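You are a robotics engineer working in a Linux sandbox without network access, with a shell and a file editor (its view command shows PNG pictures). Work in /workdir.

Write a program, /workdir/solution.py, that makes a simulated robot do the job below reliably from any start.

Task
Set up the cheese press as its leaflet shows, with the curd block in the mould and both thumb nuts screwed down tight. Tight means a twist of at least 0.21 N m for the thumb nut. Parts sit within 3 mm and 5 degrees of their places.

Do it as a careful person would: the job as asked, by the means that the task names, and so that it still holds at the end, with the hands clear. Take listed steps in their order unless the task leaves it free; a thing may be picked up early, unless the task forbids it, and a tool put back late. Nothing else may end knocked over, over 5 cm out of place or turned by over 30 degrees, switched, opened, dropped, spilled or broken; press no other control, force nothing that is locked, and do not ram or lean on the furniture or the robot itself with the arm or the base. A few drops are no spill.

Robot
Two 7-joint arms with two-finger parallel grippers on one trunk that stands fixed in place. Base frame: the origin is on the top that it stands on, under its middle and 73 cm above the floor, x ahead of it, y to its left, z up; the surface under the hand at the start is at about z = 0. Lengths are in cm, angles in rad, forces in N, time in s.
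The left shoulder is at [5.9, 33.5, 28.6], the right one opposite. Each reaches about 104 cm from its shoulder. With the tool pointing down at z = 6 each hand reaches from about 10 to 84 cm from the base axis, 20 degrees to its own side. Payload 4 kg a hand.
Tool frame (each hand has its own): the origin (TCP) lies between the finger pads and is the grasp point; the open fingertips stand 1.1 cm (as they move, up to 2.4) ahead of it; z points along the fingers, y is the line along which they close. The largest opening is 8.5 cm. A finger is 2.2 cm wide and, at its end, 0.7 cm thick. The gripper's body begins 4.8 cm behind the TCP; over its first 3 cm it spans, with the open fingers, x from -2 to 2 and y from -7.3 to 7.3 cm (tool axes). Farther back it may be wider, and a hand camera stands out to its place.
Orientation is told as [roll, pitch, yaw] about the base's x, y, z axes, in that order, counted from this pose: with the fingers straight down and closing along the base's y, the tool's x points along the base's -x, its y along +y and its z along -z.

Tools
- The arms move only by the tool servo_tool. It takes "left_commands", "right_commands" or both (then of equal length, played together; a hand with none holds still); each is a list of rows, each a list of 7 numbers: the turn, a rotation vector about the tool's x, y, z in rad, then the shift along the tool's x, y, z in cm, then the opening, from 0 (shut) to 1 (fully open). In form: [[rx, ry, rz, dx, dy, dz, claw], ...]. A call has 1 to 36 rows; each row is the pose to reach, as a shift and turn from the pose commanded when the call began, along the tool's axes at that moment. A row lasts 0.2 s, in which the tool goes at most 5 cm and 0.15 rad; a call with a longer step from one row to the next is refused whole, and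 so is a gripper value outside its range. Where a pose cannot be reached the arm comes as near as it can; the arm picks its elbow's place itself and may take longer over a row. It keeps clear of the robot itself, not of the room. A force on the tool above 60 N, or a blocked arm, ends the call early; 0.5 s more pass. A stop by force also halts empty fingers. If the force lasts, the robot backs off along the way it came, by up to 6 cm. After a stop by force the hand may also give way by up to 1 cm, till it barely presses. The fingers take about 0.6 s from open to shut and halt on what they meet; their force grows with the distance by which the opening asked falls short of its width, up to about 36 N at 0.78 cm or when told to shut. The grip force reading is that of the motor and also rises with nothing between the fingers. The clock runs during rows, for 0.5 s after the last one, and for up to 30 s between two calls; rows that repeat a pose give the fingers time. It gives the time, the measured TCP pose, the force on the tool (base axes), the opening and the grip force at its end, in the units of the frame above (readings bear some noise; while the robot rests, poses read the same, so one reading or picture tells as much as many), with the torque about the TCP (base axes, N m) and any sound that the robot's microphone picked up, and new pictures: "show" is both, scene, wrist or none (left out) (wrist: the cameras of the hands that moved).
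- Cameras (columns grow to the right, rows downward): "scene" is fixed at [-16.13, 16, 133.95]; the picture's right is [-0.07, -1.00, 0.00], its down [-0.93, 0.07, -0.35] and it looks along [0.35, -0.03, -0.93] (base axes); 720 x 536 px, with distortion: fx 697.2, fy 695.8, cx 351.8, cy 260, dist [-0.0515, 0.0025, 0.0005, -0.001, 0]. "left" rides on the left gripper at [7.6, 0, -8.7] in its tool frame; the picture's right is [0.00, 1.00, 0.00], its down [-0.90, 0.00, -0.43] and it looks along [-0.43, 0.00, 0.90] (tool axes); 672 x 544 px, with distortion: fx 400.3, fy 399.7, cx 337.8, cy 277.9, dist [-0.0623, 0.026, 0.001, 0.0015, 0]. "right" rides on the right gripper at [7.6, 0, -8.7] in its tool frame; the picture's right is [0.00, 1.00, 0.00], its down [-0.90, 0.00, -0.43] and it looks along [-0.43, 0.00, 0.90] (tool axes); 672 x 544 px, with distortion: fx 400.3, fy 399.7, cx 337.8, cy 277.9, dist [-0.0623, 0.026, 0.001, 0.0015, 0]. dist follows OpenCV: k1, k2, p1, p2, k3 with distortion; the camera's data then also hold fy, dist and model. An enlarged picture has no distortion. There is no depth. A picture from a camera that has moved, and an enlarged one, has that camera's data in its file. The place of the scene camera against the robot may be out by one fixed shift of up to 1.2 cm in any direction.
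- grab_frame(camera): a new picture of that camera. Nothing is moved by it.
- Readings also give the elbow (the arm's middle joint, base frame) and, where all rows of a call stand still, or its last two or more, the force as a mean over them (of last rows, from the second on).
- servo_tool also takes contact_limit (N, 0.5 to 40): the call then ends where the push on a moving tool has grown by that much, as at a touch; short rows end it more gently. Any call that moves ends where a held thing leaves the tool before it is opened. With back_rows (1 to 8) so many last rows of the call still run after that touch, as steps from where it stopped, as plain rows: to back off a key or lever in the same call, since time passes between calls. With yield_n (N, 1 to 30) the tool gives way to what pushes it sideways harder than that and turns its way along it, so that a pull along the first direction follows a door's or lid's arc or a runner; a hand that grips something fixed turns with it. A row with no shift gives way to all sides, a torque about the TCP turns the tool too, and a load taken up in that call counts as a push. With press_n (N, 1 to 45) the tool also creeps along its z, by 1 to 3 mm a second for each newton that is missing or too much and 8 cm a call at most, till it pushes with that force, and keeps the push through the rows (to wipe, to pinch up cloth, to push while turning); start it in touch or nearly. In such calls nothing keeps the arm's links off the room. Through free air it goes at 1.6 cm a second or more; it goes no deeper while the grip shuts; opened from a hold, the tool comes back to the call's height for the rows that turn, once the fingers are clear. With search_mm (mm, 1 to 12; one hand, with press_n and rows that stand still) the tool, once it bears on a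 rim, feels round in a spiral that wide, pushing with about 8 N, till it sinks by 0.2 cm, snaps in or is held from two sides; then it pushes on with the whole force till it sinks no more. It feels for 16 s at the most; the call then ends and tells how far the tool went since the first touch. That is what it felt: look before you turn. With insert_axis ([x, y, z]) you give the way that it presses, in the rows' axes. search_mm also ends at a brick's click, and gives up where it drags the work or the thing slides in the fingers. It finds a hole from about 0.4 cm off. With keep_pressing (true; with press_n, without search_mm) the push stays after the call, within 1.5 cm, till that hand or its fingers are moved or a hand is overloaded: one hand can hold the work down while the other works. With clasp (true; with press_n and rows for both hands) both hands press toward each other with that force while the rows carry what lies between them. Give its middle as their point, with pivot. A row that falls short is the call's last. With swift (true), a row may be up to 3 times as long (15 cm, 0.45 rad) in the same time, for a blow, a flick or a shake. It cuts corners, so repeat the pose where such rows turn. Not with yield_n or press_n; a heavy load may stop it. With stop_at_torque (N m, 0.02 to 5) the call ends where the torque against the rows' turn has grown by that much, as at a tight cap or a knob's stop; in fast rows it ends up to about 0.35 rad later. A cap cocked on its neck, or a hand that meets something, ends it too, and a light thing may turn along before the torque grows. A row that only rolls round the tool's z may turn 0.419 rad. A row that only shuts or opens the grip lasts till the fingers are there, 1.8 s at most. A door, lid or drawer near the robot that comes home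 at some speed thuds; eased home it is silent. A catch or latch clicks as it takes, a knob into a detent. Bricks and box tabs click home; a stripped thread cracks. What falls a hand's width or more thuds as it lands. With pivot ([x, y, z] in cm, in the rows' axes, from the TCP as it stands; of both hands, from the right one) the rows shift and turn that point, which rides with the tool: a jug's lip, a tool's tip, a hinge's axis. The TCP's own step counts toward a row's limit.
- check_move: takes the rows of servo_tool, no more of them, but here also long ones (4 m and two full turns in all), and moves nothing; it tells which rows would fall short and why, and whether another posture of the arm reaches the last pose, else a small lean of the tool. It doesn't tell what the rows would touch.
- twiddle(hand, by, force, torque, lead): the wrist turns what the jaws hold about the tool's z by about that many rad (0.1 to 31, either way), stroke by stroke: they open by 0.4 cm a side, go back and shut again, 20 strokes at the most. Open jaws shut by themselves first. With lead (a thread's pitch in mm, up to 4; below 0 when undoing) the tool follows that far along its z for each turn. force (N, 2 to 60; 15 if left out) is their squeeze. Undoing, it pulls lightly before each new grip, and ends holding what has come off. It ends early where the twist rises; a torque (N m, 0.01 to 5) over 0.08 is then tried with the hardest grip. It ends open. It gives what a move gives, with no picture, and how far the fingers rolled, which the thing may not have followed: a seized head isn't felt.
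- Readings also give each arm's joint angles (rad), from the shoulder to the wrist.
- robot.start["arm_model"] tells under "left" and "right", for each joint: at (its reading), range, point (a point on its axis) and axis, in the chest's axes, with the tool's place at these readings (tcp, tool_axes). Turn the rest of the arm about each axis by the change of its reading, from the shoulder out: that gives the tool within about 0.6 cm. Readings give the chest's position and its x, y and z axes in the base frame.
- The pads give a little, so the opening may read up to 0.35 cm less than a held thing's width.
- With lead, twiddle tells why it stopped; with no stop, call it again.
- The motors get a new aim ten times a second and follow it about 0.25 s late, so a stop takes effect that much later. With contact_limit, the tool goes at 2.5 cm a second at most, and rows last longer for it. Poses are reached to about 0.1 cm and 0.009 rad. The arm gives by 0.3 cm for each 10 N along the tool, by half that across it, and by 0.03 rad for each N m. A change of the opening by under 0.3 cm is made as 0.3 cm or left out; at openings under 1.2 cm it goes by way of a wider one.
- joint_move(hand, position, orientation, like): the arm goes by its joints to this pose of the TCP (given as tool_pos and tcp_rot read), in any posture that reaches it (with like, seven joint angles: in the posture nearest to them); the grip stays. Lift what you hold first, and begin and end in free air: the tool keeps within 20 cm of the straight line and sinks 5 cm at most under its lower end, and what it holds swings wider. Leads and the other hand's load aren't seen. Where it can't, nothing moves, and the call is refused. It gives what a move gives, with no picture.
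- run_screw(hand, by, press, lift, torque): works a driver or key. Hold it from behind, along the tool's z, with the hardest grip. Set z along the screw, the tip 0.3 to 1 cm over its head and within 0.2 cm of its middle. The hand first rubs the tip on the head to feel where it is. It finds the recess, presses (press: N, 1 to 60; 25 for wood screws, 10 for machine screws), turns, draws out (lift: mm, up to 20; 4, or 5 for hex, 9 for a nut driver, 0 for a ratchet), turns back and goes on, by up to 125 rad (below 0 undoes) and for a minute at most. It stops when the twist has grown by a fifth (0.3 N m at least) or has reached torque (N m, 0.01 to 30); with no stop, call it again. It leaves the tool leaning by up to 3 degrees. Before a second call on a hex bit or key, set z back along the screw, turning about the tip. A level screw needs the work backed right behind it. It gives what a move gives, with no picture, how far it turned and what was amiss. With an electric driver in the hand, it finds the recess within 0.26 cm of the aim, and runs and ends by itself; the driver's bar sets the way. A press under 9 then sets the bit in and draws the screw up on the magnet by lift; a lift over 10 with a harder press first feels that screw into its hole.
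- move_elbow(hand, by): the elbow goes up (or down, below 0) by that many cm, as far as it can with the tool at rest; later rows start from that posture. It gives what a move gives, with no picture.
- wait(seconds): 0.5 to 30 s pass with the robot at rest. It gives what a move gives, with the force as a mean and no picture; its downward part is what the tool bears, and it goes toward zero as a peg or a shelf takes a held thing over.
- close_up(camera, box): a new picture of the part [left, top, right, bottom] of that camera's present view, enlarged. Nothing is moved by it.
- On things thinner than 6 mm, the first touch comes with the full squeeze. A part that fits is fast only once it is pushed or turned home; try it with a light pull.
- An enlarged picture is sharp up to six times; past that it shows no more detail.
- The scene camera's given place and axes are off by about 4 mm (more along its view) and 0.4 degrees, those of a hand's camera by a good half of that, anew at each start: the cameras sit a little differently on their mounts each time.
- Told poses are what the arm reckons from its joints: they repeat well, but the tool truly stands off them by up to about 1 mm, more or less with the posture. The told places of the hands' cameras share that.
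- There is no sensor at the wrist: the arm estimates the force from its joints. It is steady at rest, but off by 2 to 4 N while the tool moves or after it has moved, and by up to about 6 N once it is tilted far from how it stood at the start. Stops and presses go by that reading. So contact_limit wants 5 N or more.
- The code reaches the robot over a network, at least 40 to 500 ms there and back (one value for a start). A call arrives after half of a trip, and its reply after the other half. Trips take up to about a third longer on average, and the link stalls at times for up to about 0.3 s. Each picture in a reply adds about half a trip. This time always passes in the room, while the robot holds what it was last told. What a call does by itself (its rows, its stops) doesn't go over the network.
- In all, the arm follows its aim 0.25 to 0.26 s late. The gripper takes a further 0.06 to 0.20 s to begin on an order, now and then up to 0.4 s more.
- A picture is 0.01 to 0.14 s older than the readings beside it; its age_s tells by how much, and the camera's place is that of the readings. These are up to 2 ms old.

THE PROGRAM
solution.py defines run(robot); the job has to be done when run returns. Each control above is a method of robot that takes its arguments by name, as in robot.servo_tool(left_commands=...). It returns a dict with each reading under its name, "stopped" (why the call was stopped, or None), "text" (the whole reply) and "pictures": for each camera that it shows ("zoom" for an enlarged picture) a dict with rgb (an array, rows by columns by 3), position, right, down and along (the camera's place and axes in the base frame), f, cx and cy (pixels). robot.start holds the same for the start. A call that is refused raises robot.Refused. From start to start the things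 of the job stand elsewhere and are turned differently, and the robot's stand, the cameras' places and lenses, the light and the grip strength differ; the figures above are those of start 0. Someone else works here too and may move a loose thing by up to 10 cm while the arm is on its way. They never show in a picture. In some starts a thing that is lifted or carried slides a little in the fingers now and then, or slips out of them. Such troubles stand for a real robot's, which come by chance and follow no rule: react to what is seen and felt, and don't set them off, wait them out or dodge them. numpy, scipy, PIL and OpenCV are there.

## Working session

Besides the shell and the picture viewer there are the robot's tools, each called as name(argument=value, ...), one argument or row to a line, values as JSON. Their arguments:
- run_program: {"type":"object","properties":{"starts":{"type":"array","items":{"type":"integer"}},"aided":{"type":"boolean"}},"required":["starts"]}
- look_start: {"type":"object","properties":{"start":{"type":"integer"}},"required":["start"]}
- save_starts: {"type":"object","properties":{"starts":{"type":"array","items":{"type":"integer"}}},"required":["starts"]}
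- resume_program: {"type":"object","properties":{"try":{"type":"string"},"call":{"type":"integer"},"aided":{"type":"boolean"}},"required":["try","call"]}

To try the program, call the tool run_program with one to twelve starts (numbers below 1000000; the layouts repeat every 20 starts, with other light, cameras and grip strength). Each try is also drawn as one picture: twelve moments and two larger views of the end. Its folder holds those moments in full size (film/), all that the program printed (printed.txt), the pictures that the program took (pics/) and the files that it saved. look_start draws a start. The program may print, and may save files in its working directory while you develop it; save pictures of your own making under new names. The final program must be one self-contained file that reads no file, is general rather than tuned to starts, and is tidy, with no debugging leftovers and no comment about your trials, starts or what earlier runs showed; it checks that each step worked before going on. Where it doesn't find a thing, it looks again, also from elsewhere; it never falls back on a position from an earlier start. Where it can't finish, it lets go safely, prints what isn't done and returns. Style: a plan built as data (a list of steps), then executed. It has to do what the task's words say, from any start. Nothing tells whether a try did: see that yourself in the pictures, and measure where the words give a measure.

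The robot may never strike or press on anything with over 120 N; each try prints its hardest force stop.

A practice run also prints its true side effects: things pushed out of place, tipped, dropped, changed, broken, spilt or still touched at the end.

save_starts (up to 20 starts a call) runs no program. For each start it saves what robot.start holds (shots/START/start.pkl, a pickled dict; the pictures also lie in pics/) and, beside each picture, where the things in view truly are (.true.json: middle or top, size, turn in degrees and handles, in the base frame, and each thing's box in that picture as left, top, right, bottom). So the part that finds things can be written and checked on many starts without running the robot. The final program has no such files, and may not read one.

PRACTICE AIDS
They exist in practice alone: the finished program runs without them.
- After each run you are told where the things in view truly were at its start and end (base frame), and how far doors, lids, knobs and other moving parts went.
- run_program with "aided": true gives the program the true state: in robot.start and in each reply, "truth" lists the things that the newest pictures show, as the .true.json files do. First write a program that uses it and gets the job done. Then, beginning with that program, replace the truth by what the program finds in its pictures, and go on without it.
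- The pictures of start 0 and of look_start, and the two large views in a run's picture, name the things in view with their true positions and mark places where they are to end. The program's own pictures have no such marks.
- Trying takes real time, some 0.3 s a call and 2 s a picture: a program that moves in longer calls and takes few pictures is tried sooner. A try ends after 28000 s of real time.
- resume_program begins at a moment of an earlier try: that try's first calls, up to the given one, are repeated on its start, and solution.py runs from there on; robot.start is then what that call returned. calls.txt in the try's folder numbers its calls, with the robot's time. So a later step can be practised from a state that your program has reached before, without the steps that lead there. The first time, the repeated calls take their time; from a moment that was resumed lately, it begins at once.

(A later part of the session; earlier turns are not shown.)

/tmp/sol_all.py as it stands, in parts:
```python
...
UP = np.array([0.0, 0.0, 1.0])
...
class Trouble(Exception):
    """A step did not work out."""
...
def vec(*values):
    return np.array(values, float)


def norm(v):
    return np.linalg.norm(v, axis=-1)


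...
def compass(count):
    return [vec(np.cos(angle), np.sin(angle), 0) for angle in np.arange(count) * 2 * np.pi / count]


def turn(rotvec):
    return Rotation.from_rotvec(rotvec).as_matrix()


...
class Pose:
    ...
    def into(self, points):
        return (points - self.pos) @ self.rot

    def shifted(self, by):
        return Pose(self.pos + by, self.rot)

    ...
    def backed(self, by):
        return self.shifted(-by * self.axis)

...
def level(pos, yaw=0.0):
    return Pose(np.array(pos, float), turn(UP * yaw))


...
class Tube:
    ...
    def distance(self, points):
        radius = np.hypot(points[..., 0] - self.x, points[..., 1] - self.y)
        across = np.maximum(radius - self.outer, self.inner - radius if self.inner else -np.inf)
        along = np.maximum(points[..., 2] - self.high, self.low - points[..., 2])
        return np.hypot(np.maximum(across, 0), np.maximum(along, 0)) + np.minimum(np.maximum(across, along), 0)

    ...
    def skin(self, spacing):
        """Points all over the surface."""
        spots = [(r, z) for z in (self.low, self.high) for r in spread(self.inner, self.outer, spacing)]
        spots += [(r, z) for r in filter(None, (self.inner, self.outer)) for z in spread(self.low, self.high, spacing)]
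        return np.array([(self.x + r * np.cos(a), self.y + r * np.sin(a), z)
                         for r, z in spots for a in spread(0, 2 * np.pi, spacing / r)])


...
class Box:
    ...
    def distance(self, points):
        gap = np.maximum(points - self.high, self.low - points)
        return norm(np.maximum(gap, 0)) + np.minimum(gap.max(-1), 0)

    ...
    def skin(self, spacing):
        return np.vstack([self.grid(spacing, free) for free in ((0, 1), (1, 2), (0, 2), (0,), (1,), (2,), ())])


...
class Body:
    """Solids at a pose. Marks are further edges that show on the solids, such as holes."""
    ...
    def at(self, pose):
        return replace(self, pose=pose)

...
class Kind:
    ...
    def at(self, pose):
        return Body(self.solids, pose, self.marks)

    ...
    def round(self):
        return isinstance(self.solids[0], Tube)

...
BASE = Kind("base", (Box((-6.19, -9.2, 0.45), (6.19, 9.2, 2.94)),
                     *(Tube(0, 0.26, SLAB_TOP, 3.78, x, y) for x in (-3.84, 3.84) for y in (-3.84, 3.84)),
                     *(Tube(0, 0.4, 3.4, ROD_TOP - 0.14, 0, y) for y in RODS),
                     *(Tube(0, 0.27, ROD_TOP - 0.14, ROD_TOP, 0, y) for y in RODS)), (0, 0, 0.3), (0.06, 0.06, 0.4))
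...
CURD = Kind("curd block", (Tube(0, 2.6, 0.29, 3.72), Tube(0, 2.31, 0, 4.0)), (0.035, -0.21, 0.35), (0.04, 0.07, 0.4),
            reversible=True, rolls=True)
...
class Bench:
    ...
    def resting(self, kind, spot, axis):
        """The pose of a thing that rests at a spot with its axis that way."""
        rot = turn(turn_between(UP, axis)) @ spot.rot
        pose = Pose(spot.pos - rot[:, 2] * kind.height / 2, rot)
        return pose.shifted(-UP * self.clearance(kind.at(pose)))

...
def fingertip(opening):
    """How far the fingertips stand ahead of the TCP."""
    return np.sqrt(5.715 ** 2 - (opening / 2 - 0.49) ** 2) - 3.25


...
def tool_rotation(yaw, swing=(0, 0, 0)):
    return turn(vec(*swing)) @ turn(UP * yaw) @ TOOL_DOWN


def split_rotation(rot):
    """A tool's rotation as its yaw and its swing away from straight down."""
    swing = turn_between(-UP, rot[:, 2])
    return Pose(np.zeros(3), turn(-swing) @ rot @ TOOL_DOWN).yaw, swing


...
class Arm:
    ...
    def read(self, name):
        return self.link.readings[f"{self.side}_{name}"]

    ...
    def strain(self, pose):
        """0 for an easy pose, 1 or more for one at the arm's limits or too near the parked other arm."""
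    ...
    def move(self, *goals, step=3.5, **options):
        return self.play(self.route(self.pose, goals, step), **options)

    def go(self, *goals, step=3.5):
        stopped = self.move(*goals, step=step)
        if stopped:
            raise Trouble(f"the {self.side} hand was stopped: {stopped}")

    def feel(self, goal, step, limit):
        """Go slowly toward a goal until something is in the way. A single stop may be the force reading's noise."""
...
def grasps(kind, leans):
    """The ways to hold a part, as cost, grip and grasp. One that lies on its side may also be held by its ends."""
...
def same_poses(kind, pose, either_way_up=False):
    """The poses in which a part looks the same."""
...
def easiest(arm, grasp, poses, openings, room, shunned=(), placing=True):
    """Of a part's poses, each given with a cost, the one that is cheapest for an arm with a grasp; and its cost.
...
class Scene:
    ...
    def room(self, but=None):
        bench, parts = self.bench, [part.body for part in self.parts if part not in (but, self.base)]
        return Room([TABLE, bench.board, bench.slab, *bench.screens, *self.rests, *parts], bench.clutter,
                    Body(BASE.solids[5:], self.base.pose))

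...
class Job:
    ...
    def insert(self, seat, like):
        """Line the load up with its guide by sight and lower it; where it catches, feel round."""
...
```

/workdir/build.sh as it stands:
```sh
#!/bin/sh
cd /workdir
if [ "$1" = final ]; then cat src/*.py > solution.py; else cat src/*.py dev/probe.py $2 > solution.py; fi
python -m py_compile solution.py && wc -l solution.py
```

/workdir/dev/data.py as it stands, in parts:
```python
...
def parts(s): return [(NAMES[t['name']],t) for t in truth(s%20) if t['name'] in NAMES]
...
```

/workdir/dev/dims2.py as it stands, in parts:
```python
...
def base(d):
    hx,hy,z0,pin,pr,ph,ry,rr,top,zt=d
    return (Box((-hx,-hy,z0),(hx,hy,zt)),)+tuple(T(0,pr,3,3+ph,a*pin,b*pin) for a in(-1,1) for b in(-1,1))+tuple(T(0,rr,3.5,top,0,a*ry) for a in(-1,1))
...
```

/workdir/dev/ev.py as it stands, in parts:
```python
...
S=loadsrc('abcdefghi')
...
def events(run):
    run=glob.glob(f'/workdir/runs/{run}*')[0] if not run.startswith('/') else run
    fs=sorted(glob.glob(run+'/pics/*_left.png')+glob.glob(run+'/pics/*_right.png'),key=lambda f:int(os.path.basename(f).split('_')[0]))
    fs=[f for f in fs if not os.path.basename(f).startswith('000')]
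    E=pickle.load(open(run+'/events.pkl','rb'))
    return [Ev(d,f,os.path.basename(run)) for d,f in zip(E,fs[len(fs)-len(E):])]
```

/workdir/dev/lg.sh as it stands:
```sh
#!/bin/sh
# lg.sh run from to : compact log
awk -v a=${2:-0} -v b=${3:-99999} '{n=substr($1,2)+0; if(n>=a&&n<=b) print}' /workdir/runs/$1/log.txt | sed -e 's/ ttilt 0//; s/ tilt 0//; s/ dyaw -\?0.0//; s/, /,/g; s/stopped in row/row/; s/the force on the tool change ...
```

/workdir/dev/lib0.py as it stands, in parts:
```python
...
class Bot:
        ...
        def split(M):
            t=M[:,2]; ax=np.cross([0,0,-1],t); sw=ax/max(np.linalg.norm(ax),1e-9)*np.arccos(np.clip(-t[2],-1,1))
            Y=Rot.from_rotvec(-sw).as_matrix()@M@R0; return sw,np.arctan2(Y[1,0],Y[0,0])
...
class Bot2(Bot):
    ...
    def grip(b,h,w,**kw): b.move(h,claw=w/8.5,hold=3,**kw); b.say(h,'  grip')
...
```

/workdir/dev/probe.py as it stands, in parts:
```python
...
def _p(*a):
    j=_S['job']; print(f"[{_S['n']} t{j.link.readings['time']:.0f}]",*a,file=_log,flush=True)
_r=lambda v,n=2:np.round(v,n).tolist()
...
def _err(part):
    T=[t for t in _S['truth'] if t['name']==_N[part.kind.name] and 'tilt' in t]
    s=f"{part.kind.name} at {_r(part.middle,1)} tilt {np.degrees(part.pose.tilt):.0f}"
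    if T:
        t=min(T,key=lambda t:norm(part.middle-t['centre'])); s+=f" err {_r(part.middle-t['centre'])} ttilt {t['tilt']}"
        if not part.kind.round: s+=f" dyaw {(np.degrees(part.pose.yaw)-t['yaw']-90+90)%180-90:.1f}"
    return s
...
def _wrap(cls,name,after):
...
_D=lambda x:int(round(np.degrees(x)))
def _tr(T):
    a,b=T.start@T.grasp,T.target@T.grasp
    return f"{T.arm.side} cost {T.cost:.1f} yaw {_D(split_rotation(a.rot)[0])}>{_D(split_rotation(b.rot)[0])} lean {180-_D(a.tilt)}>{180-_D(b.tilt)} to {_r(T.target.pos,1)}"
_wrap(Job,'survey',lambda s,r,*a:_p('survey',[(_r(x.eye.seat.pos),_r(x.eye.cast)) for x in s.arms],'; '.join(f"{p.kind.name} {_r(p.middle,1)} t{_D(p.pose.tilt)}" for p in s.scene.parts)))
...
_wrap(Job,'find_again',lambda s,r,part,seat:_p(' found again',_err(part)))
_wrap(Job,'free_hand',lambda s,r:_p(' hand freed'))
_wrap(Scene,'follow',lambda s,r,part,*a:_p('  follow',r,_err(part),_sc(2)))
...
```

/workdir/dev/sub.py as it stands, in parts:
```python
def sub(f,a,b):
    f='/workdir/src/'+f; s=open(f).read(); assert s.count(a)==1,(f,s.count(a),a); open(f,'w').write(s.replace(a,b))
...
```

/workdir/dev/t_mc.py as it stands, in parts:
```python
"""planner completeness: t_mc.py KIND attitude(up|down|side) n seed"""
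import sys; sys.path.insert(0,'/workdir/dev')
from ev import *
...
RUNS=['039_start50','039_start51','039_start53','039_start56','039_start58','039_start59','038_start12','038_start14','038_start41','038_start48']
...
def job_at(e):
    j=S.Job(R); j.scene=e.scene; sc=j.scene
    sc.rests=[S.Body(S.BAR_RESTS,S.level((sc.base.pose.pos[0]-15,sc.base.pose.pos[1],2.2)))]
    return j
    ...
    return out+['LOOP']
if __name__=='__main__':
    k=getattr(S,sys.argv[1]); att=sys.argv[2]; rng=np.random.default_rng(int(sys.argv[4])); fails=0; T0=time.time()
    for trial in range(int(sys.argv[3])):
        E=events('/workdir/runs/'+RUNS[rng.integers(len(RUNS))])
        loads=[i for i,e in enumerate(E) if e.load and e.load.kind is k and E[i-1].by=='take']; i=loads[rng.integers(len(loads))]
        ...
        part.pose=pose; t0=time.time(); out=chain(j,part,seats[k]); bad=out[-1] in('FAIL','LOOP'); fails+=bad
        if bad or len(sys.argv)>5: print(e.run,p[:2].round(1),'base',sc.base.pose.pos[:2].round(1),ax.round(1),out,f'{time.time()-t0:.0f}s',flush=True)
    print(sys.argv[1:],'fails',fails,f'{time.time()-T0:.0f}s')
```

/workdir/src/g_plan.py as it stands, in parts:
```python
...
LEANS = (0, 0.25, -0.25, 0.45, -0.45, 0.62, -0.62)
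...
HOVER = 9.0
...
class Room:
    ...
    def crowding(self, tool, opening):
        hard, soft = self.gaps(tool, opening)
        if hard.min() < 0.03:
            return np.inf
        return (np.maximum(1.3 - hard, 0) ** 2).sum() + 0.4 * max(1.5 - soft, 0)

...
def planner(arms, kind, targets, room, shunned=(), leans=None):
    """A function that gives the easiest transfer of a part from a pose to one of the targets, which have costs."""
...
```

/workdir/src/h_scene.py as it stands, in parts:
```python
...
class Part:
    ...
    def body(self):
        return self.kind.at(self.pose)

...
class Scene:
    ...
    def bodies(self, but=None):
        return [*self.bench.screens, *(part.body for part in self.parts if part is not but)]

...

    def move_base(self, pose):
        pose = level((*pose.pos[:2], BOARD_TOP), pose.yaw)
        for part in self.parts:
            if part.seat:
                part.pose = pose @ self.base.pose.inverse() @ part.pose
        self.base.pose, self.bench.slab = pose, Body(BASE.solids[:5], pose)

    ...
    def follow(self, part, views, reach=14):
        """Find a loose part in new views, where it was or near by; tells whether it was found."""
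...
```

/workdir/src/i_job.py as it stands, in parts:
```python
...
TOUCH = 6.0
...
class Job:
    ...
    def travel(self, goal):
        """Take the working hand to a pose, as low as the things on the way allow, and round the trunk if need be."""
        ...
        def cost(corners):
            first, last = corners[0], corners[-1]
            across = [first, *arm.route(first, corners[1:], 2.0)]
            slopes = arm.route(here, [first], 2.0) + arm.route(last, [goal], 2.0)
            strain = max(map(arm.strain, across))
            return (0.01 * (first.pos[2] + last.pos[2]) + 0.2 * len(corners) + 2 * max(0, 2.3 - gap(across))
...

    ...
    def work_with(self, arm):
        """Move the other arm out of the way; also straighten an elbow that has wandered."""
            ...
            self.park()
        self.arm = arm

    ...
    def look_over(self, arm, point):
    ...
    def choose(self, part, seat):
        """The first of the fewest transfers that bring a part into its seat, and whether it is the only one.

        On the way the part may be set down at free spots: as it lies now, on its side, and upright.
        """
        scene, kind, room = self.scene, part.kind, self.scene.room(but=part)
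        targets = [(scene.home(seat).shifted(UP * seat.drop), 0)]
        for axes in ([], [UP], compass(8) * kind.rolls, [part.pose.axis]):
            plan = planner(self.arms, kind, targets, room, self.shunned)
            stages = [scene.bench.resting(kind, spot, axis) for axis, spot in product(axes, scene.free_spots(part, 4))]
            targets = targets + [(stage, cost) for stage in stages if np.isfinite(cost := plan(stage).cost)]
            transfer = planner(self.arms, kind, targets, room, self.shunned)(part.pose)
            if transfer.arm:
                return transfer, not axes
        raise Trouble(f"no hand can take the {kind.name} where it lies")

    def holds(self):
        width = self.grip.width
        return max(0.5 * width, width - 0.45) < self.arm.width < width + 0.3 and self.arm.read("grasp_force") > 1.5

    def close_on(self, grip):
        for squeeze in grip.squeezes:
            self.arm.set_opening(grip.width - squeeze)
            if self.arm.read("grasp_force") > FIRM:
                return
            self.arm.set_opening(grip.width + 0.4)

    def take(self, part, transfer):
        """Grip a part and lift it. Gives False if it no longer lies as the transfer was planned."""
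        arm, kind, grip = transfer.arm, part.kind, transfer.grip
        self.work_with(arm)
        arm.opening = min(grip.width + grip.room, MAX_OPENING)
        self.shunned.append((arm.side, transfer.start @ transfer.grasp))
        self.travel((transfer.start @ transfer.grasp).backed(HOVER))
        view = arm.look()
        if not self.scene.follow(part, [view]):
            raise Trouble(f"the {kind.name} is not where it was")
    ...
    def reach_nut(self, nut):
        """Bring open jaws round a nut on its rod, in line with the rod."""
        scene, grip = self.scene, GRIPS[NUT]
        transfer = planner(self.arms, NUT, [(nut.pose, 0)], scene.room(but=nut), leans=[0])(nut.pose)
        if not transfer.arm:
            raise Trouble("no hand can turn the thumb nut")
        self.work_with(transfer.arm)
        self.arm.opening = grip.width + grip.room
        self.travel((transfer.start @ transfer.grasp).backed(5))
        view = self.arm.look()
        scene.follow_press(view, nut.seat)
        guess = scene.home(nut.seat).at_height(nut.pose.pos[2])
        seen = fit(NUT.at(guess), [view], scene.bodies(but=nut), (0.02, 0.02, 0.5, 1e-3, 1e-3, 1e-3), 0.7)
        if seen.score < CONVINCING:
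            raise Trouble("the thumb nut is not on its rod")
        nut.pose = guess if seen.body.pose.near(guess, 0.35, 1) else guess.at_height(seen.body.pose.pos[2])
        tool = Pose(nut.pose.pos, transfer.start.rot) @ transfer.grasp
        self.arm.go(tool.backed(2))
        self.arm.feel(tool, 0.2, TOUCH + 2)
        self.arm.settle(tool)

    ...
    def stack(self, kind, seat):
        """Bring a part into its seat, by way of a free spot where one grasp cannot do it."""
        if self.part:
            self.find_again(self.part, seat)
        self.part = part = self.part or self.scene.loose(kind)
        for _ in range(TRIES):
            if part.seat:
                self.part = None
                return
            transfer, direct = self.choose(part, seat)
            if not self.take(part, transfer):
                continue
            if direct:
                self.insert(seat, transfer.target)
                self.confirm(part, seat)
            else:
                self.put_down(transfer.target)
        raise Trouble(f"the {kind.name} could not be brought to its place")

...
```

```bash
cd /workdir && cat > dev/t_wedge.py <<'EOF'
"""parts dropped close to other things: is there any grasp?  t_wedge.py n seed KIND..."""
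import sys; sys.path.insert(0,'/workdir/dev')
from t_mc import *
from itertools import product
def graspable(j,part):
    k=part.kind; room=j.scene.room(but=part); starts=[(s,0) for s in S.same_poses(k,part.pose,k.reversible)]
    return any(np.isfinite(S.easiest(arm,grasp,starts,(grip.width,grip.width+grip.room),room,(),placing=False)[0]) for (c,grip,grasp),arm in product(S.grasps(k,None),j.arms))
EV={}
def sample(k,rng,att='up',near=1.5):
    r=RUNS[rng.integers(len(RUNS))]; E=events('/workdir/runs/'+r)
    loads=[i for i,e in enumerate(E) if e.load and e.load.kind is k and E[i-1].by=='take']; i=loads[rng.integers(len(loads))]
    e=E[i-1]; j=job_at(e); part=e.parts[E[i].parts.index(E[i].load)]; p0=part.middle; sc=j.scene
    ax=S.UP if att=='up' else S.compass(24)[rng.integers(24)]; tries=0
    while True:
        u=rng.uniform(0,1); p=p0+(sc.base.pose.pos-p0)*u+np.r_[rng.normal(0,3.5,2),0]
        pose=sc.bench.resting(k,S.level(p,part.pose.yaw+rng.normal(0,.12)),ax); sk=k.at(pose).skin(.4)
        floor=sc.bench.floor(sk)
        if np.ptp(floor): continue
        B={q.kind.name:q.body for q in e.parts[1:] if q is not part}; B.update(rests=sc.rests[0],rods=S.Body(S.BASE.solids[1:],sc.base.pose),trunk=S.ROBOT_FEET)
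        if floor[0]<2: B['slab']=sc.bench.slab
        if floor[0]<.5: B['board']=sc.bench.board
        G={n:b.distance(sk).min() for n,b in B.items()}; n=min(G,key=G.get)
        if G[n]>0.03:
            tries+=1
            if G[n]<near: break
    part.pose=pose
    return j,part,e,f'{n} {G[n]:.1f}'+' ONSLAB'*int(floor[0]>2),tries
if __name__=='__main__':
    rng=np.random.default_rng(int(sys.argv[2]))
    for name in sys.argv[3:]:
        k=getattr(S,name.split(':')[0]); att=(name+':up').split(':')[1]; bad=[]; N=0; t0=time.time()
        for trial in range(int(sys.argv[1])):
            j,part,e,what,tries=sample(k,rng,att); N+=tries
            if not graspable(j,part): bad.append(what)
        print(name,f'{len(bad)} of {sys.argv[1]} near, of {N} drops;',', '.join(sorted(bad)),f'{time.time()-t0:.0f}s',flush=True)
EOF
(OMP_NUM_THREADS=1 timeout 560 python dev/t_wedge.py 40 1 BAR COLLAR NUT COLLAR:side NUT:side DISH > /tmp/c1.txt 2>&1 &) ; OMP_NUM_THREADS=1 timeout 560 python dev/t_wedge.py 40 2 LID BLOCK CURD MOULD STAND BLOCK:side CURD:side MOULD:side > /tmp/c2.txt 2>&1; sleep 20; cat /tmp/c1.txt /tmp/c2.txt
```

```text
BAR 38 of 40 near, of 40 drops; board 1.1, rests 0.1, rests 0.2, rests 0.2, rests 0.2, rests 0.2, rests 0.2, rests 0.4, rests 0.4, rests 0.5, rests 0.5, rests 0.5, rests 0.6, rests 0.7, rests 0.8, rests 0.8, rests 0.9, rests 0.9, rests 1.3, slab 0.1, slab 0.3, slab 0.3, slab 0.3, slab 0.3, slab 0.4, slab 0.4, slab 0.4, slab 0.4, slab 0.5, slab 0.5, slab 0.6, slab 0.6, slab 0.7, slab 0.7, slab 0.8, slab 0.9, slab 1.0, slab 1.1 5s
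COLLAR 6 of 40 near, of 154 drops; rods 0.1 ONSLAB, rods 0.2 ONSLAB, rods 0.6 ONSLAB, slab 0.1, whey dish 0.5 ONSLAB, whey dish 0.5 ONSLAB 36s
NUT 3 of 40 near, of 203 drops; rods 0.4 ONSLAB, rods 0.4 ONSLAB, whey dish 0.7 ONSLAB 17s
COLLAR:side 18 of 40 near, of 104 drops; board 0.5, board 0.8, rods 0.7 ONSLAB, slab 0.1, slab 0.1, slab 0.2, slab 0.3, slab 0.4, slab 0.6, slab 0.6, slab 0.6, slab 0.8, slab 0.9, slab 1.2, trunk 0.3, whey dish 0.5 ONSLAB, whey dish 0.6 ONSLAB, whey dish 1.0 ONSLAB 35s
LID 1 of 40 near, of 137 drops; board 0.2 9s
BLOCK 0 of 40 near, of 245 drops;  14s
CURD 0 of 40 near, of 164 drops;  7s
MOULD 1 of 40 near, of 97 drops; board 0.1 9s
STAND 0 of 40 near, of 253 drops;  10s
BLOCK:side 3 of 40 near, of 235 drops; cross bar 0.5, rests 0.5, slab 0.8 11s
CURD:side 0 of 40 near, of 113 drops;  12s
MOULD:side 1 of 40 near, of 62 drops; slab 0.2 13s
```

```bash
cd /workdir && cp -r src /tmp/src_v2 && python - <<'EOF'
import sys; sys.path.insert(0,'/workdir/dev')
from sub import *
open('/workdir/src/g_plan.py','a').write('''

def touches(body):
    """Poses of a shut hand with its fingertips on top of a body, each with a cost."""
    skin = body.skin(0.3)
    top = vec(*skin.mean(0)[:2], skin[:, 2].max())
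    for yaw, lean, offset in product(np.arange(0, 6.2, np.pi / 12), LEANS, (0, 0.5, -0.5)):
        rot = tool_rotation(yaw) @ turn(vec(0, lean, 0))
        yield Pose(top - rot @ vec(offset, 0, fingertip(0)), rot), 2 * abs(lean) + abs(offset)


def plan_slide(arms, kind, pose, ways, room, shunned):
    """An arm, its pose on a part's top, and the one of the ways that slides the part to where it is best gripped."""
    def effort(way):
        end = pose.shifted(way)
        return planner(arms, kind, [(end, 0.05 * norm(way))], room)(end).cost

    def passes(arm, tool, way):
        return all(arm.strain(place) < 1 and np.isfinite(room.crowding(place, 0))
                   for place in (tool.shifted(share * way) for share in np.linspace(0, 1, 6)))

    for way in [ways[k] for cost, k in sorted(zip(map(effort, ways), range(len(ways)))) if np.isfinite(cost)]:
        options = []
        for arm in arms:
            tools = [(tool, cost) for tool, cost in touches(kind.at(pose)) if passes(arm, tool, way)]
            options.append((*easiest(arm, Pose(np.zeros(3)), tools, [0], room, shunned, placing=False), arm))
        _, tool, arm = min(options, key=lambda option: option[0])
        if tool:
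            return arm, tool, way
    raise Trouble(f"no hand can get at the {kind.name} where it lies")
''')
sub('h_scene.py','''    def move_base(self, pose):''','''    def free_ways(self, part):
        """Straight ways along which a part can slide, on what it lies on, without meeting anything."""
        skin, floor, others = part.body.skin(0.4), self.bench.floor, [*self.bodies(but=part), *self.rests]
        skin = skin[skin[:, 2] > skin[:, 2].min() + 0.3]

        def gap(way):
            return min(body.distance(skin + way).min() for body in [*others, self.bench.board])

        needed = min(gap(0 * UP), 0.2) - 0.15
        for heading in compass(16):
            for length in np.arange(1, 15):
                way = length * self.base.pose.rot @ heading
                if gap(way) < needed or floor(part.middle + way) != floor(part.middle):
                    break
                if length % 2 == 0:
                    yield way

    def move_base(self, pose):''')
sub('i_job.py','''            if transfer.arm:
                return transfer, not axes
        raise Trouble(f"no hand can take the {kind.name} where it lies")
''','''            if transfer.arm:
                break
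        return transfer, not axes

    def slide(self, part):
        """Press on a part that no hand can grip where it lies, and slide it to where one can."""
        scene, kind = self.scene, part.kind
        if kind is CURD:
            raise Trouble("no hand can grip the curd block where it lies, and it is too soft to press on")
        ways = list(scene.free_ways(part))
        arm, tool, way = plan_slide(self.arms, kind, part.pose, ways, scene.room(but=part), self.shunned)
        self.shunned.append((arm.side, tool))
        self.work_with(arm)
        arm.opening = 0
        self.travel(tool.backed(HOVER))
        arm.go(tool.backed(1.5))
        arm.feel(tool.shifted(-UP), 0.1, TOUCH)
        pressed = arm.pose.shifted(-0.25 * UP)
        arm.move(pressed, pressed.shifted(way), step=0.4, contact_limit=25)
        part.pose, part.views = part.pose.shifted((arm.pose.pos - pressed.pos) * (1, 1, 0)), []
        arm.go(arm.pose.backed(HOVER), step=1.0)
        if not scene.follow(part, self.look_over(arm, part.middle)):
            raise Trouble(f"the {kind.name} was lost in sliding it")
''')
sub('i_job.py','''            if not self.take(part, transfer):
                continue
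            if direct:''','''            if not transfer.arm:
                self.slide(part)
            elif not self.take(part, transfer):
                continue
            elif direct:''')
p=open('/workdir/dev/probe.py').read()
p=p.replace("def _tr(T):\n","def _tr(T):\n    if not T.arm: return 'NOGRASP'\n")
p=p.replace("_wrap(Job,'free_hand'","""_ps=plan_slide
def plan_slide(*a):
    t0=_time.process_time(); r=_ps(*a); _p(' SLIDE',r[0].side,_r(r[1].pos),'yaw',_D(split_rotation(r[1].rot)[0]),'lean',180-_D(r[1].tilt),'way',_r(r[2]),len(a[3]),f'{_time.process_time()-t0:.0f}s'); return r
_wrap(Job,'slide',lambda s,r,part:_p(' slid',_err(part)))
_wrap(Job,'free_hand'""")
open('/workdir/dev/probe.py','w').write(p)
EOF
cat > dev/t_slide.py <<'EOF'
"""parts dropped close to other things: is there a slide for those without a grasp?  t_slide.py n seed KIND..."""
import sys; sys.path.insert(0,'/workdir/dev')
from t_wedge import *
rng=np.random.default_rng(int(sys.argv[2]))
for name in sys.argv[3:]:
    k=getattr(S,name.split(':')[0]); att=(name+':up').split(':')[1]; n=0
    while n<int(sys.argv[1]):
        j,part,e,what,tries=sample(k,rng,att)
        if graspable(j,part): continue
        n+=1; t0=time.time(); ways=list(j.scene.free_ways(part)); rel=j.scene.base.pose.into(part.middle)[:2].round(1)
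        try:
            arm,tool,way=S.plan_slide(j.arms,k,part.pose,ways,j.scene.room(but=part),[]); out=f'{arm.side} lean {180-D(tool.tilt)} way {way[:2].round(1)}'
        except S.Trouble: out='NONE'
        print(name,what,rel,'yaw',D(part.pose.yaw),len(ways),'ways:',out,f'{time.time()-t0:.0f}s',flush=True)
EOF
(OMP_NUM_THREADS=1 timeout 400 python dev/t_slide.py 20 1 BAR  > /tmp/c1.txt 2>&1 &) ; OMP_NUM_THREADS=1 timeout 400 python dev/t_slide.py 6 2 COLLAR:side COLLAR NUT > /tmp/c2.txt 2>&1; cat /tmp/c1.txt /tmp/c2.txt
```

```text
BAR slab 0.6 [-8.6  3.1] yaw 2 21 ways: right lean 0 way [-0. 10.] 9s
BAR rests 0.5 [-10.1  -0.3] yaw 1 21 ways: right lean 0 way [-0. 12.] 13s
BAR rests 0.2 [-10.3  -5.6] yaw 12 6 ways: right lean 0 way [ 3.1 -7.4] 11s
BAR rests 0.2 [-9.9 -0.2] yaw 6 9 ways: right lean 0 way [-0. 12.] 11s
BAR slab 0.4 [-8.4  3.5] yaw 1 24 ways: right lean 0 way [-2.3  5.5] 9s
BAR rests 0.5 [-10.2   5. ] yaw 0 7 ways: left lean 14 way [-0. 10.] 6s
BAR rests 0.8 [-9.6 -0.7] yaw -4 15 ways: right lean 0 way [-0. 14.] 11s
BAR slab 0.3 [-8.1  2.7] yaw -1 35 ways: right lean 0 way [ -0. -14.] 8s
BAR rests 0.7 [-9.9 -0.5] yaw 0 23 ways: right lean 0 way [ -0. -14.] 10s
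BAR rests 0.4 [-10.1   1. ] yaw 3 18 ways: right lean 14 way [ 0. 10.] 8s
BAR slab 0.5 [-8.6  1.3] yaw -3 20 ways: right lean 0 way [ 0. 12.] 7s
BAR slab 0.5 [-8.4  6.4] yaw 1 27 ways: left lean 26 way [-0.1 14. ] 7s
BAR rests 0.4 [-9.9  3.7] yaw 9 16 ways: right lean 0 way [0. 8.] 10s
BAR rests 0.5 [-9.4  3.9] yaw -5 17 ways: right lean 0 way [0. 8.] 8s
BAR slab 0.8 [-8.6  4.5] yaw -1 34 ways: right lean 0 way [-5.5 -2.3] 9s
BAR rests 0.1 [-10.6  -4.5] yaw 3 12 ways: right lean 0 way [-0. -2.] 10s
BAR rests 0.6 [-9.9  2.6] yaw 4 15 ways: right lean 0 way [-0.  8.] 8s
BAR slab 0.3 [-9.4  0.2] yaw 9 1 ways: NONE 0s
BAR slab 0.4 [-9.   0.9] yaw -6 14 ways: left lean 36 way [ 0. 12.] 4s
BAR slab 1.1 [-9.1 -7.4] yaw 5 34 ways: right lean 0 way [-1.8 -0.8] 19s
COLLAR:side slab 0.3 [7.7 0.7] yaw 45 38 ways: left lean 14 way [ -0. -14.] 43s
COLLAR:side whey dish 0.2 ONSLAB [-2.5 -5.2] yaw -15 7 ways: right lean 26 way [-2.8 -2.8] 14s
COLLAR:side slab 0.3 [7.7 1.8] yaw -45 38 ways: left lean 14 way [ 0. 12.] 39s
COLLAR:side slab 0.7 [-7.9 -4. ] yaw 60 45 ways: right lean 0 way [-2.8  2.8] 62s
COLLAR:side slab 0.5 [-8.  -2.4] yaw 30 43 ways: right lean 14 way [-5.5  2.3] 60s
COLLAR:side whey dish 0.5 ONSLAB [-2.9 -5.7] yaw -75 9 ways: right lean 36 way [-2.8 -2.8] 17s
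```

```bash
cd /workdir && sed -i 's/(end, 0.05 \* norm(way))/(end, 0.15 * norm(way))/' src/g_plan.py && ./build.sh
```

```text
1810 solution.py
```

run_program(
  starts=[314],
  aided=true,
)

```text
start 314: the program ran to its end; ended at 1726 s after 457 calls; force stops 0; side effects: none; picture: runs/051_start314/film.png
truly, at the start (base frame, cm): whey dish middle [36.8, 31.4, 1.9], turned -176.0 degrees; draining stand middle [19.7, 29.6, 2.2], turned 123.0 degrees; cheese mould middle [41.0, -9.5, 3.8], turned -102.0 degrees; curd block middle [39.0, -20.6, 3.0], turned -180.0 degrees; mould lid middle [28.1, -5.6, 2.4], turned 12.0 degrees; pressing block middle [31.0, -14.0, 3.0], turned 81.0 degrees; cross bar middle [20.5, 9.0, 3.0], turned -90.0 degrees; spacer collar middle [9.4, -3.2, 0.6], turned 33.0 degrees; spacer collar middle [13.0, -11.2, 0.6], turned 73.0 degrees; thumb nut middle [19.2, -11.0, 1.8], turned -90.0 degrees; thumb nut middle [16.2, -19.6, 1.8], turned 154.0 degrees; lid middle [61.5, -33.0, 16.7], turned -90.0 degrees; glass storage jar middle [61.5, -33.0, 8.2], turned -90.0 degrees; lid middle [61.5, -48.0, 16.7], turned -90.0 degrees; cheese press leaflet middle [59.5, 9.0, 13.3], turned -90.0 degrees; cheese press base middle [35.5, 9.0, 10.3], turned -90.0 degrees
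truly, at the end (base frame, cm): whey dish middle [35.5, 9.0, 4.8], turned -176.0 degrees; draining stand middle [35.5, 9.0, 5.5], turned 49.0 degrees; cheese mould middle [35.5, 9.0, 7.6], turned -101.0 degrees; mould lid middle [35.5, 9.0, 10.2], turned 103.0 degrees; pressing block middle [35.5, 9.0, 12.4], turned 96.0 degrees; cross bar middle [35.4, 9.1, 15.2], turned -90.0 degrees; spacer collar middle [35.4, 16.2, 16.6], turned -11.0 degrees; spacer collar middle [35.5, 1.8, 16.7], turned 23.0 degrees; thumb nut middle [35.5, 16.2, 17.9], turned 86.0 degrees; thumb nut middle [35.5, 1.8, 18.0], turned -179.0 degrees; teal t-shirt middle [33.8, -36.0, 3.2], its own corners (two of the hem, then the upper outer ends) [[25.9, -36.5, 0.1], [33.1, -35.7, 0.1], [38.7, -45.9, 0.1], [28.3, -28.4, 0.1]], the middle of its top edge [42.2, -38.3, 0.5], 20% lying open; red napkin middle [31.5, 59.8, 1.7], its own corners [[29.4, 70.2, 0.1], [22.1, 58.6, 0.5], [30.6, 45.4, 2.6], [41.7, 65.4, 0.1]], 35% lying open; lid middle [61.5, -33.0, 16.7], turned -90.0 degrees; lid middle [61.5, 51.0, 16.7], turned -90.0 degrees; lid middle [61.5, 66.0, 16.7], turned -90.0 degrees; lid middle [61.5, -48.0, 16.7], turned -90.0 degrees
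pressing block over the lid's knob: the fingers met something on their way to the pressing block
The cheese press is set up and both thumb nuts are tight.
```

```bash
cd /workdir && python dev/rep.py 051; grep -n "CHOOSE cross" -A3 runs/051_start314/log.txt | cut -c1-120; C=$(grep "CHOOSE cross" runs/051_start314/log.txt | head -1 | sed 's/^\[\([0-9]*\).*/\1/'); python dev/mkresume.py 051_start314 $((C+8)) 1
```

```text
051_start314 452 t1707 | 54:relay-draining 106:blocked-mould(0.35) 156:!pressing:take fingers met something on their way to pressing block 257:blocked-collar(3.09) 286:blocked-thumb(1.23) | tw 3.1 3.1 0.0T 0.0T 3.1 0.5T 0.0T 3.1 0.0T 0.0T 3.1 0.0T 0.0T 3.1
79:[198 t566] CHOOSE cross bar right cost 1.2 yaw -90>-90 lean 0>0 to [35.5, 9.0, 14.6] direct
80-[203 t582]   follow True cross bar at [20.5, 9.0, 3.0] tilt 0 err [-0.03, -0.03, 0.0] ttilt 0 dyaw 0.0 0.96/188/0.09 
81-[208 t595]  take True w 3.19 28.0 0.91/150/0.06 j3 -0.923
82-[211 t601]   load cross bar at [40.5, 9.1, 24.4] tilt 0 err [0.02, -0.03, -0.0] ttilt 0 dyaw 0.1 0.92/111/0.05 0.91/1
1834 solution.py
```

resume_program(
  try="050_start314",
  call=202,
  aided=true,
)

```text
start 314: the program ran to its end; ended at 3997 s after 884 calls; force stops 0; side effects: none; picture: runs/052_start314/film.png
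truly, at the start (base frame, cm): whey dish middle [36.8, 31.4, 1.9], turned -176.0 degrees; draining stand middle [19.7, 29.6, 2.2], turned 123.0 degrees; cheese mould middle [41.0, -9.5, 3.8], turned -102.0 degrees; curd block middle [39.0, -20.6, 3.0], turned -180.0 degrees; mould lid middle [28.1, -5.6, 2.4], turned 12.0 degrees; pressing block middle [31.0, -14.0, 3.0], turned 81.0 degrees; cross bar middle [20.5, 9.0, 3.0], turned -90.0 degrees; spacer collar middle [9.4, -3.2, 0.6], turned 33.0 degrees; spacer collar middle [13.0, -11.2, 0.6], turned 73.0 degrees; thumb nut middle [19.2, -11.0, 1.8], turned -90.0 degrees; thumb nut middle [16.2, -19.6, 1.8], turned 154.0 degrees; lid middle [61.5, -33.0, 16.7], turned -90.0 degrees; glass storage jar middle [61.5, -33.0, 8.2], turned -90.0 degrees; lid middle [61.5, -48.0, 16.7], turned -90.0 degrees; cheese press leaflet middle [59.5, 9.0, 13.3], turned -90.0 degrees; cheese press base middle [35.5, 9.0, 10.3], turned -90.0 degrees
truly, at the end (base frame, cm): whey dish middle [35.5, 9.1, 4.9], turned -177.0 degrees; draining stand middle [35.6, 9.1, 5.6], turned 48.0 degrees; cheese mould middle [35.5, 9.2, 7.7], turned -82.0 degrees; mould lid middle [35.5, 9.2, 10.3], turned 151.0 degrees; pressing block middle [35.5, 9.2, 12.5], turned -157.0 degrees; cross bar middle [35.5, 9.2, 15.3], turned -90.0 degrees; spacer collar middle [9.4, -3.2, 0.6], turned 33.0 degrees; spacer collar middle [13.0, -11.2, 0.6], turned 73.0 degrees; thumb nut middle [19.2, -10.8, 1.8], turned -90.0 degrees; thumb nut middle [16.2, -19.4, 1.8], turned 154.0 degrees; cheese press base middle [35.5, 9.2, 10.3], turned -90.0 degrees; blue work board middle [32.0, 9.2, 1.1], turned -90.0 degrees; cheese press leaflet middle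 [59.5, 9.0, 13.3], turned -90.0 degrees; red napkin middle [31.5, 59.8, 1.7], its own corners [[29.4, 70.2, 0.1], [22.1, 58.6, 0.5], [30.6, 45.4, 2.6], [41.7, 65.4, 0.1]], 35% lying open; lid middle [61.5, 51.0, 16.7], turned -90.0 degrees; lid middle [61.5, 66.0, 16.7], turned -90.0 degrees
cross bar over the rods: the cross bar could not be brought to its place
cross bar over the rods: the cross bar could not be brought to its place
cross bar over the rods: the cross bar could not be brought to its place
cross bar over the rods: the cross bar is not where it was
cross bar over the rods: the cross bar has slipped
resumed part done
```

```bash
cd /workdir && dev/lg.sh 052_start314 0 75 170; grep -E "slid|SLIDE" runs/052_start314/log.txt | cut -c1-130 | awk 'NR>8' | sed 's/cross bar at//; s/, /,/g' | head -70 | cut -c1-100
```

```text
[1 t577]  hand freed
[10 t598]  BASE again base at [35.5,9.0,2.5] err [-0.02,0.01,-7.83] 0.84/1109/0.01 +4
[10 t598]  on press False False cross bar at [20.5,9.0,3.0] err [-6.53,-0.13,1.2] 0.29(0.09)/473/0.09 0.29(0.04)/489/0.56 0.30(0.04)/493/0.19 +8
[19 t623]   follow True cross bar at [26.9,9.1,1.8] err [-0.07,-0.02,-0.01] dyaw -0.4 0.05/963/0.21 0.05(0.00)/963/0.21 +101
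[19 t623]  found again cross bar at [26.9,9.1,1.8] err [-0.07,-0.02,-0.01] dyaw -0.4
[19 t623] CHOOSE cross bar NOGRASP RELAY
[19 t623]  SLIDE right [26.93,9.08,5.03] yaw 0 lean 0 way [-0.01,12.0,0.0] 23 7s
[26 t674]   STOP servo_tool row 20 (right hand): F [-1.2,-0.2,-0.9]
[27 t675]   STOP servo_tool row 5 (right hand): F [-1.0,-0.2,-1.0]
[41 t716]   follow True cross bar at [27.0,9.1,1.8] tilt 4 err [-0.04,0.02,0.03] dyaw -0.4 0.28/506/0.61 0.28(0.16)/506/0.61 +81
[41 t716]  slid cross bar at [27.0,9.1,1.8] tilt 4 err [-0.04,0.02,0.03] dyaw -0.4
[41 t716] CHOOSE cross bar NOGRASP RELAY
[41 t716]  SLIDE right [26.61,9.47,5.18] yaw -45 lean 0 way [-0.01,12.0,0.0] 23 7s
[47 t757]   STOP servo_tool row 21 (right hand): F [-1.1,-0.3,0.3]
[48 t759]   STOP servo_tool row 5 (right hand): F [-0.9,0.1,0.3]
[61 t798]   follow True cross bar at [27.0,9.1,1.8] tilt 3 err [-0.02,0.0,0.0] dyaw -0.4 0.28/462/0.27 0.28(0.16)/462/0.27 +101
[61 t798]  slid cross bar at [27.0,9.1,1.8] tilt 3 err [-0.02,0.0,0.0] dyaw -0.4
[61 t798] CHOOSE cross bar NOGRASP RELAY
[61 t798]  SLIDE right [26.45,9.41,5.07] yaw 150 lean 14 way [-0.01,12.0,0.0] 23 7s
[68 t846]   STOP servo_tool row 18 (right hand): F [-0.1,0.3,0.6]
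[69 t847]   STOP servo_tool row 5 (right hand): F [-0.2,0.0,0.7]
[102 t965]  SLIDE right [26.39,9.1,5.13] yaw 180 lean 14 way [-0.01,12.0,0.0] 23 7s
[121 t1042]  slid  [27.0,13.8,1.8] tilt 0 err [-0.05,-0.03,-0.0] ttilt 0 dyaw -0.4
[121 t1042]  SLIDE right [26.95,13.77,5.04] yaw 0 lean 0 way [-0.01,8.0,0.0] 23 8s
[143 t1128]  slid  [26.9,11.4,1.8] tilt 0 err [-0.07,-2.45,-0.0] ttilt 0 dyaw -0.4
[143 t1128]  SLIDE right [26.93,11.35,5.04] yaw 120 lean 0 way [-0.01,10.0,0.0] 23 7s
[163 t1209]  slid  [26.9,11.4,1.8] tilt 0 err [-0.08,-2.43,-0.0] ttilt 0 dyaw -0.4
[163 t1209]  SLIDE right [26.76,11.96,4.96] yaw -75 lean 14 way [-0.01,10.0,0.0] 23 8s
[182 t1292]  slid  [27.0,8.0,1.8] tilt 5 err [-0.04,-5.76,0.04] ttilt 0 dyaw -0.4
[182 t1292]  SLIDE right [26.61,7.69,5.29] yaw -135 lean 0 way [-0.01,14.0,0.0] 24 7s
[199 t1355]  slid  [26.9,11.4,1.8] tilt 0 err [-0.07,-2.43,-0.0] ttilt 0 dyaw -0.3
[199 t1355]  SLIDE right [26.5,11.12,5.04] yaw 30 lean 0 way [-0.01,10.0,0.0] 23 7s
[218 t1431]  slid  [26.9,13.8,1.8] tilt 0 err [-0.05,-0.01,-0.0] ttilt 0 dyaw -0.4
[218 t1431]  SLIDE right [26.95,13.79,5.04] yaw -30 lean 0 way [-0.01,8.0,0.0] 23 8s
[238 t1512]  slid  [27.0,13.8,1.8] tilt 2 err [-0.03,0.0,-0.0] ttilt 0 dyaw -0.4
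[238 t1512]  SLIDE right [26.97,13.8,5.11] yaw -60 lean 0 way [-0.01,8.0,0.0] 23 8s
[257 t1597]  slid  [26.9,11.4,1.8] tilt 0 err [-0.07,-2.43,-0.0] ttilt 0 dyaw -0.3
[275 t1651]  SLIDE right [26.4,12.39,5.09] yaw -15 lean 14 way [-0.0,10.0,0.0] 23 7s
[292 t1724]  slid  [26.9,13.8,1.8] tilt 0 err [-0.06,-0.01,-0.0] ttilt 0 dyaw -0.4
[292 t1724]  SLIDE right [26.36,13.63,4.96] yaw -165 lean 14 way [-0.0,8.0,0.0] 23 7s
[308 t1782]  slid  [26.9,11.4,1.8] tilt 0 err [-0.06,-2.43,-0.0] ttilt 0 dyaw -0.4
[308 t1782]  SLIDE right [26.36,11.22,4.96] yaw 15 lean 14 way [-0.0,10.0,0.0] 23 7s
[325 t1849]  slid  [27.0,9.1,1.9] tilt 4 err [-0.03,-4.75,0.08] ttilt 0 dyaw -0.2
[325 t1849]  SLIDE right [26.97,9.05,5.24] yaw 0 lean 0 way [-0.0,12.0,0.0] 23 6s
[342 t1915]  slid  [26.9,11.4,1.8] tilt 0 err [-0.07,-2.41,-0.0] ttilt 0 dyaw -0.4
[342 t1915]  SLIDE right [26.93,11.39,5.04] yaw 120 lean 0 way [-0.0,10.0,0.0] 23 6s
[358 t1974]  slid  [26.9,11.4,1.8] tilt 0 err [-0.07,-2.4,-0.0] ttilt 0 dyaw -0.4
[358 t1974]  SLIDE left [26.17,10.65,4.79] yaw 45 lean 26 way [-0.0,10.0,0.0] 23 6s
[377 t2049]  slid  [27.0,13.7,1.8] tilt 0 err [-0.04,-0.1,-0.0] ttilt 0 dyaw -0.4
[377 t2049]  SLIDE right [26.38,13.86,4.96] yaw 165 lean 14 way [-0.0,8.0,0.0] 23 7s
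[395 t2116]  slid  [26.9,8.2,1.8] tilt 4 err [-0.05,-5.56,-0.02] ttilt 0 dyaw -0.2
[395 t2116]  SLIDE right [26.36,8.08,5.06] yaw 15 lean 14 way [-0.0,14.0,0.0] 23 6s
[415 t2191]  slid  [27.0,13.8,1.8] tilt 0 err [-0.04,0.03,-0.0] ttilt 0 dyaw -0.4
[415 t2191]  SLIDE right [26.96,14.33,5.04] yaw -90 lean 0 way [-0.0,8.0,0.0] 23 8s
[434 t2271]  slid  [26.9,11.4,1.8] tilt 0 err [-0.07,-2.4,-0.0] ttilt 0 dyaw -0.4
[434 t2271]  SLIDE right [26.78,11.99,4.96] yaw 105 lean 14 way [-0.0,10.0,0.0] 23 8s
[453 t2350]  slid  [26.9,11.4,1.8] tilt 0 err [-0.06,-2.39,-0.0] ttilt 0 dyaw -0.4
[453 t2350]  SLIDE right [26.51,11.84,4.96] yaw 135 lean 14 way [-0.0,10.0,0.0] 23 7s
[470 t2420]  slid  [26.9,13.9,1.8] tilt 0 err [-0.05,-0.04,-0.0] ttilt 0 dyaw -0.3
[470 t2420]  SLIDE right [26.95,13.86,5.04] yaw 0 lean 0 way [-0.0,8.0,0.0] 23 8s
[492 t2508]  slid  [26.9,11.4,1.8] tilt 0 err [-0.07,-2.48,-0.0] ttilt 0 dyaw -0.4
[517 t2589]  SLIDE right [26.52,11.82,4.96] yaw -45 lean 14 way [0.0,10.0,0.0] 23 8s
[537 t2683]  slid  [26.9,11.4,1.8] tilt 0 err [-0.05,-2.48,-0.0] ttilt 0 dyaw -0.4
[537 t2683]  SLIDE right [26.52,11.17,5.04] yaw 30 lean 0 way [0.0,10.0,0.0] 23 8s
[556 t2758]  slid  [27.0,11.4,1.8] tilt 0 err [-0.05,-2.47,-0.0] ttilt 0 dyaw -0.4
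[556 t2758]  SLIDE right [26.8,12.01,4.96] yaw -75 lean 14 way [0.0,10.0,0.0] 23 7s
[575 t2842]  slid  [27.0,13.9,1.8] tilt 0 err [-0.04,-0.02,-0.0] ttilt 0 dyaw -0.4
[575 t2842]  SLIDE right [26.96,13.88,5.04] yaw -120 lean 0 way [0.0,8.0,0.0] 23 7s
[591 t2901]  slid  [26.9,11.4,1.8] tilt 0 err [-0.06,-2.45,-0.0] ttilt 0 dyaw -0.4
[591 t2901]  SLIDE right [26.35,11.29,4.96] yaw 15 lean 14 way [0.0,10.0,0.0] 23 7s
[610 t2975]  slid  [27.0,11.5,1.8] tilt 0 err [-0.05,-2.43,-0.0] ttilt 0 dyaw -0.3
[610 t2975]  SLIDE right [26.53,11.05,4.97] yaw -135 lean 14 way [0.0,10.0,0.0] 23 8s
[628 t3047]  slid  [27.0,13.9,1.8] tilt 0 err [-0.04,-0.02,-0.0] ttilt 0 dyaw -0.4
[628 t3047]  SLIDE right [26.96,13.88,5.04] yaw -30 lean 0 way [0.0,8.0,0.0] 23 7s
[648 t3128]  slid  [26.9,11.4,1.8] tilt 0 err [-0.07,-2.46,-0.0] ttilt 0 dyaw -0.4
[648 t3128]  SLIDE right [26.01,10.91,4.79] yaw -150 lean 26 way [0.0,10.0,0.0] 23 7s
[667 t3208]  slid  [26.9,11.5,1.8] tilt 0 err [-0.06,-2.42,-0.0] ttilt 0 dyaw -0.3
[667 t3208]  SLIDE right [26.52,11.05,4.96] yaw 45 lean 14 way [0.0,10.0,0.0] 23 7s
[689 t3297]  slid  [27.0,13.9,1.8] tilt 0 err [-0.04,0.01,-0.0] ttilt 0 dyaw -0.4
[689 t3297]  SLIDE right [26.96,13.91,5.04] yaw -60 lean 0 way [0.0,8.0,0.0] 23 8s
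[709 t3380]  slid  [26.9,11.5,1.8] tilt 0 err [-0.06,-2.43,-0.0] ttilt 0 dyaw -0.4
[709 t3380]  SLIDE left [26.23,10.24,4.58] yaw 60 lean 36 way [0.0,10.0,0.0] 23 8s
[727 t3463]  slid  [27.0,13.8,1.9] tilt 2 err [0.01,-0.08,0.09] ttilt 0 dyaw -0.4
[727 t3463]  SLIDE right [26.43,13.66,5.16] yaw -165 lean 14 way [0.0,8.0,0.0] 23 7s
[745 t3531]  slid  [27.0,13.9,1.8] tilt 0 err [-0.04,0.02,-0.0] ttilt 0 dyaw -0.4
[769 t3605]  SLIDE right [26.99,14.44,5.04] yaw -90 lean 0 way [0.0,8.0,0.0] 23 8s
[788 t3680]  slid  [27.0,21.3,1.8] tilt 0 err [-0.02,6.0,0.0] ttilt 0 dyaw -0.3
[810 t3746]  SLIDE right [26.94,15.27,5.04] yaw 105 lean 0 way [0.0,6.0,0.0] 23 9s
[826 t3816]  slid  [27.0,21.3,1.8] tilt 0 err [-0.02,5.98,-0.0] ttilt 0 dyaw -0.3
```

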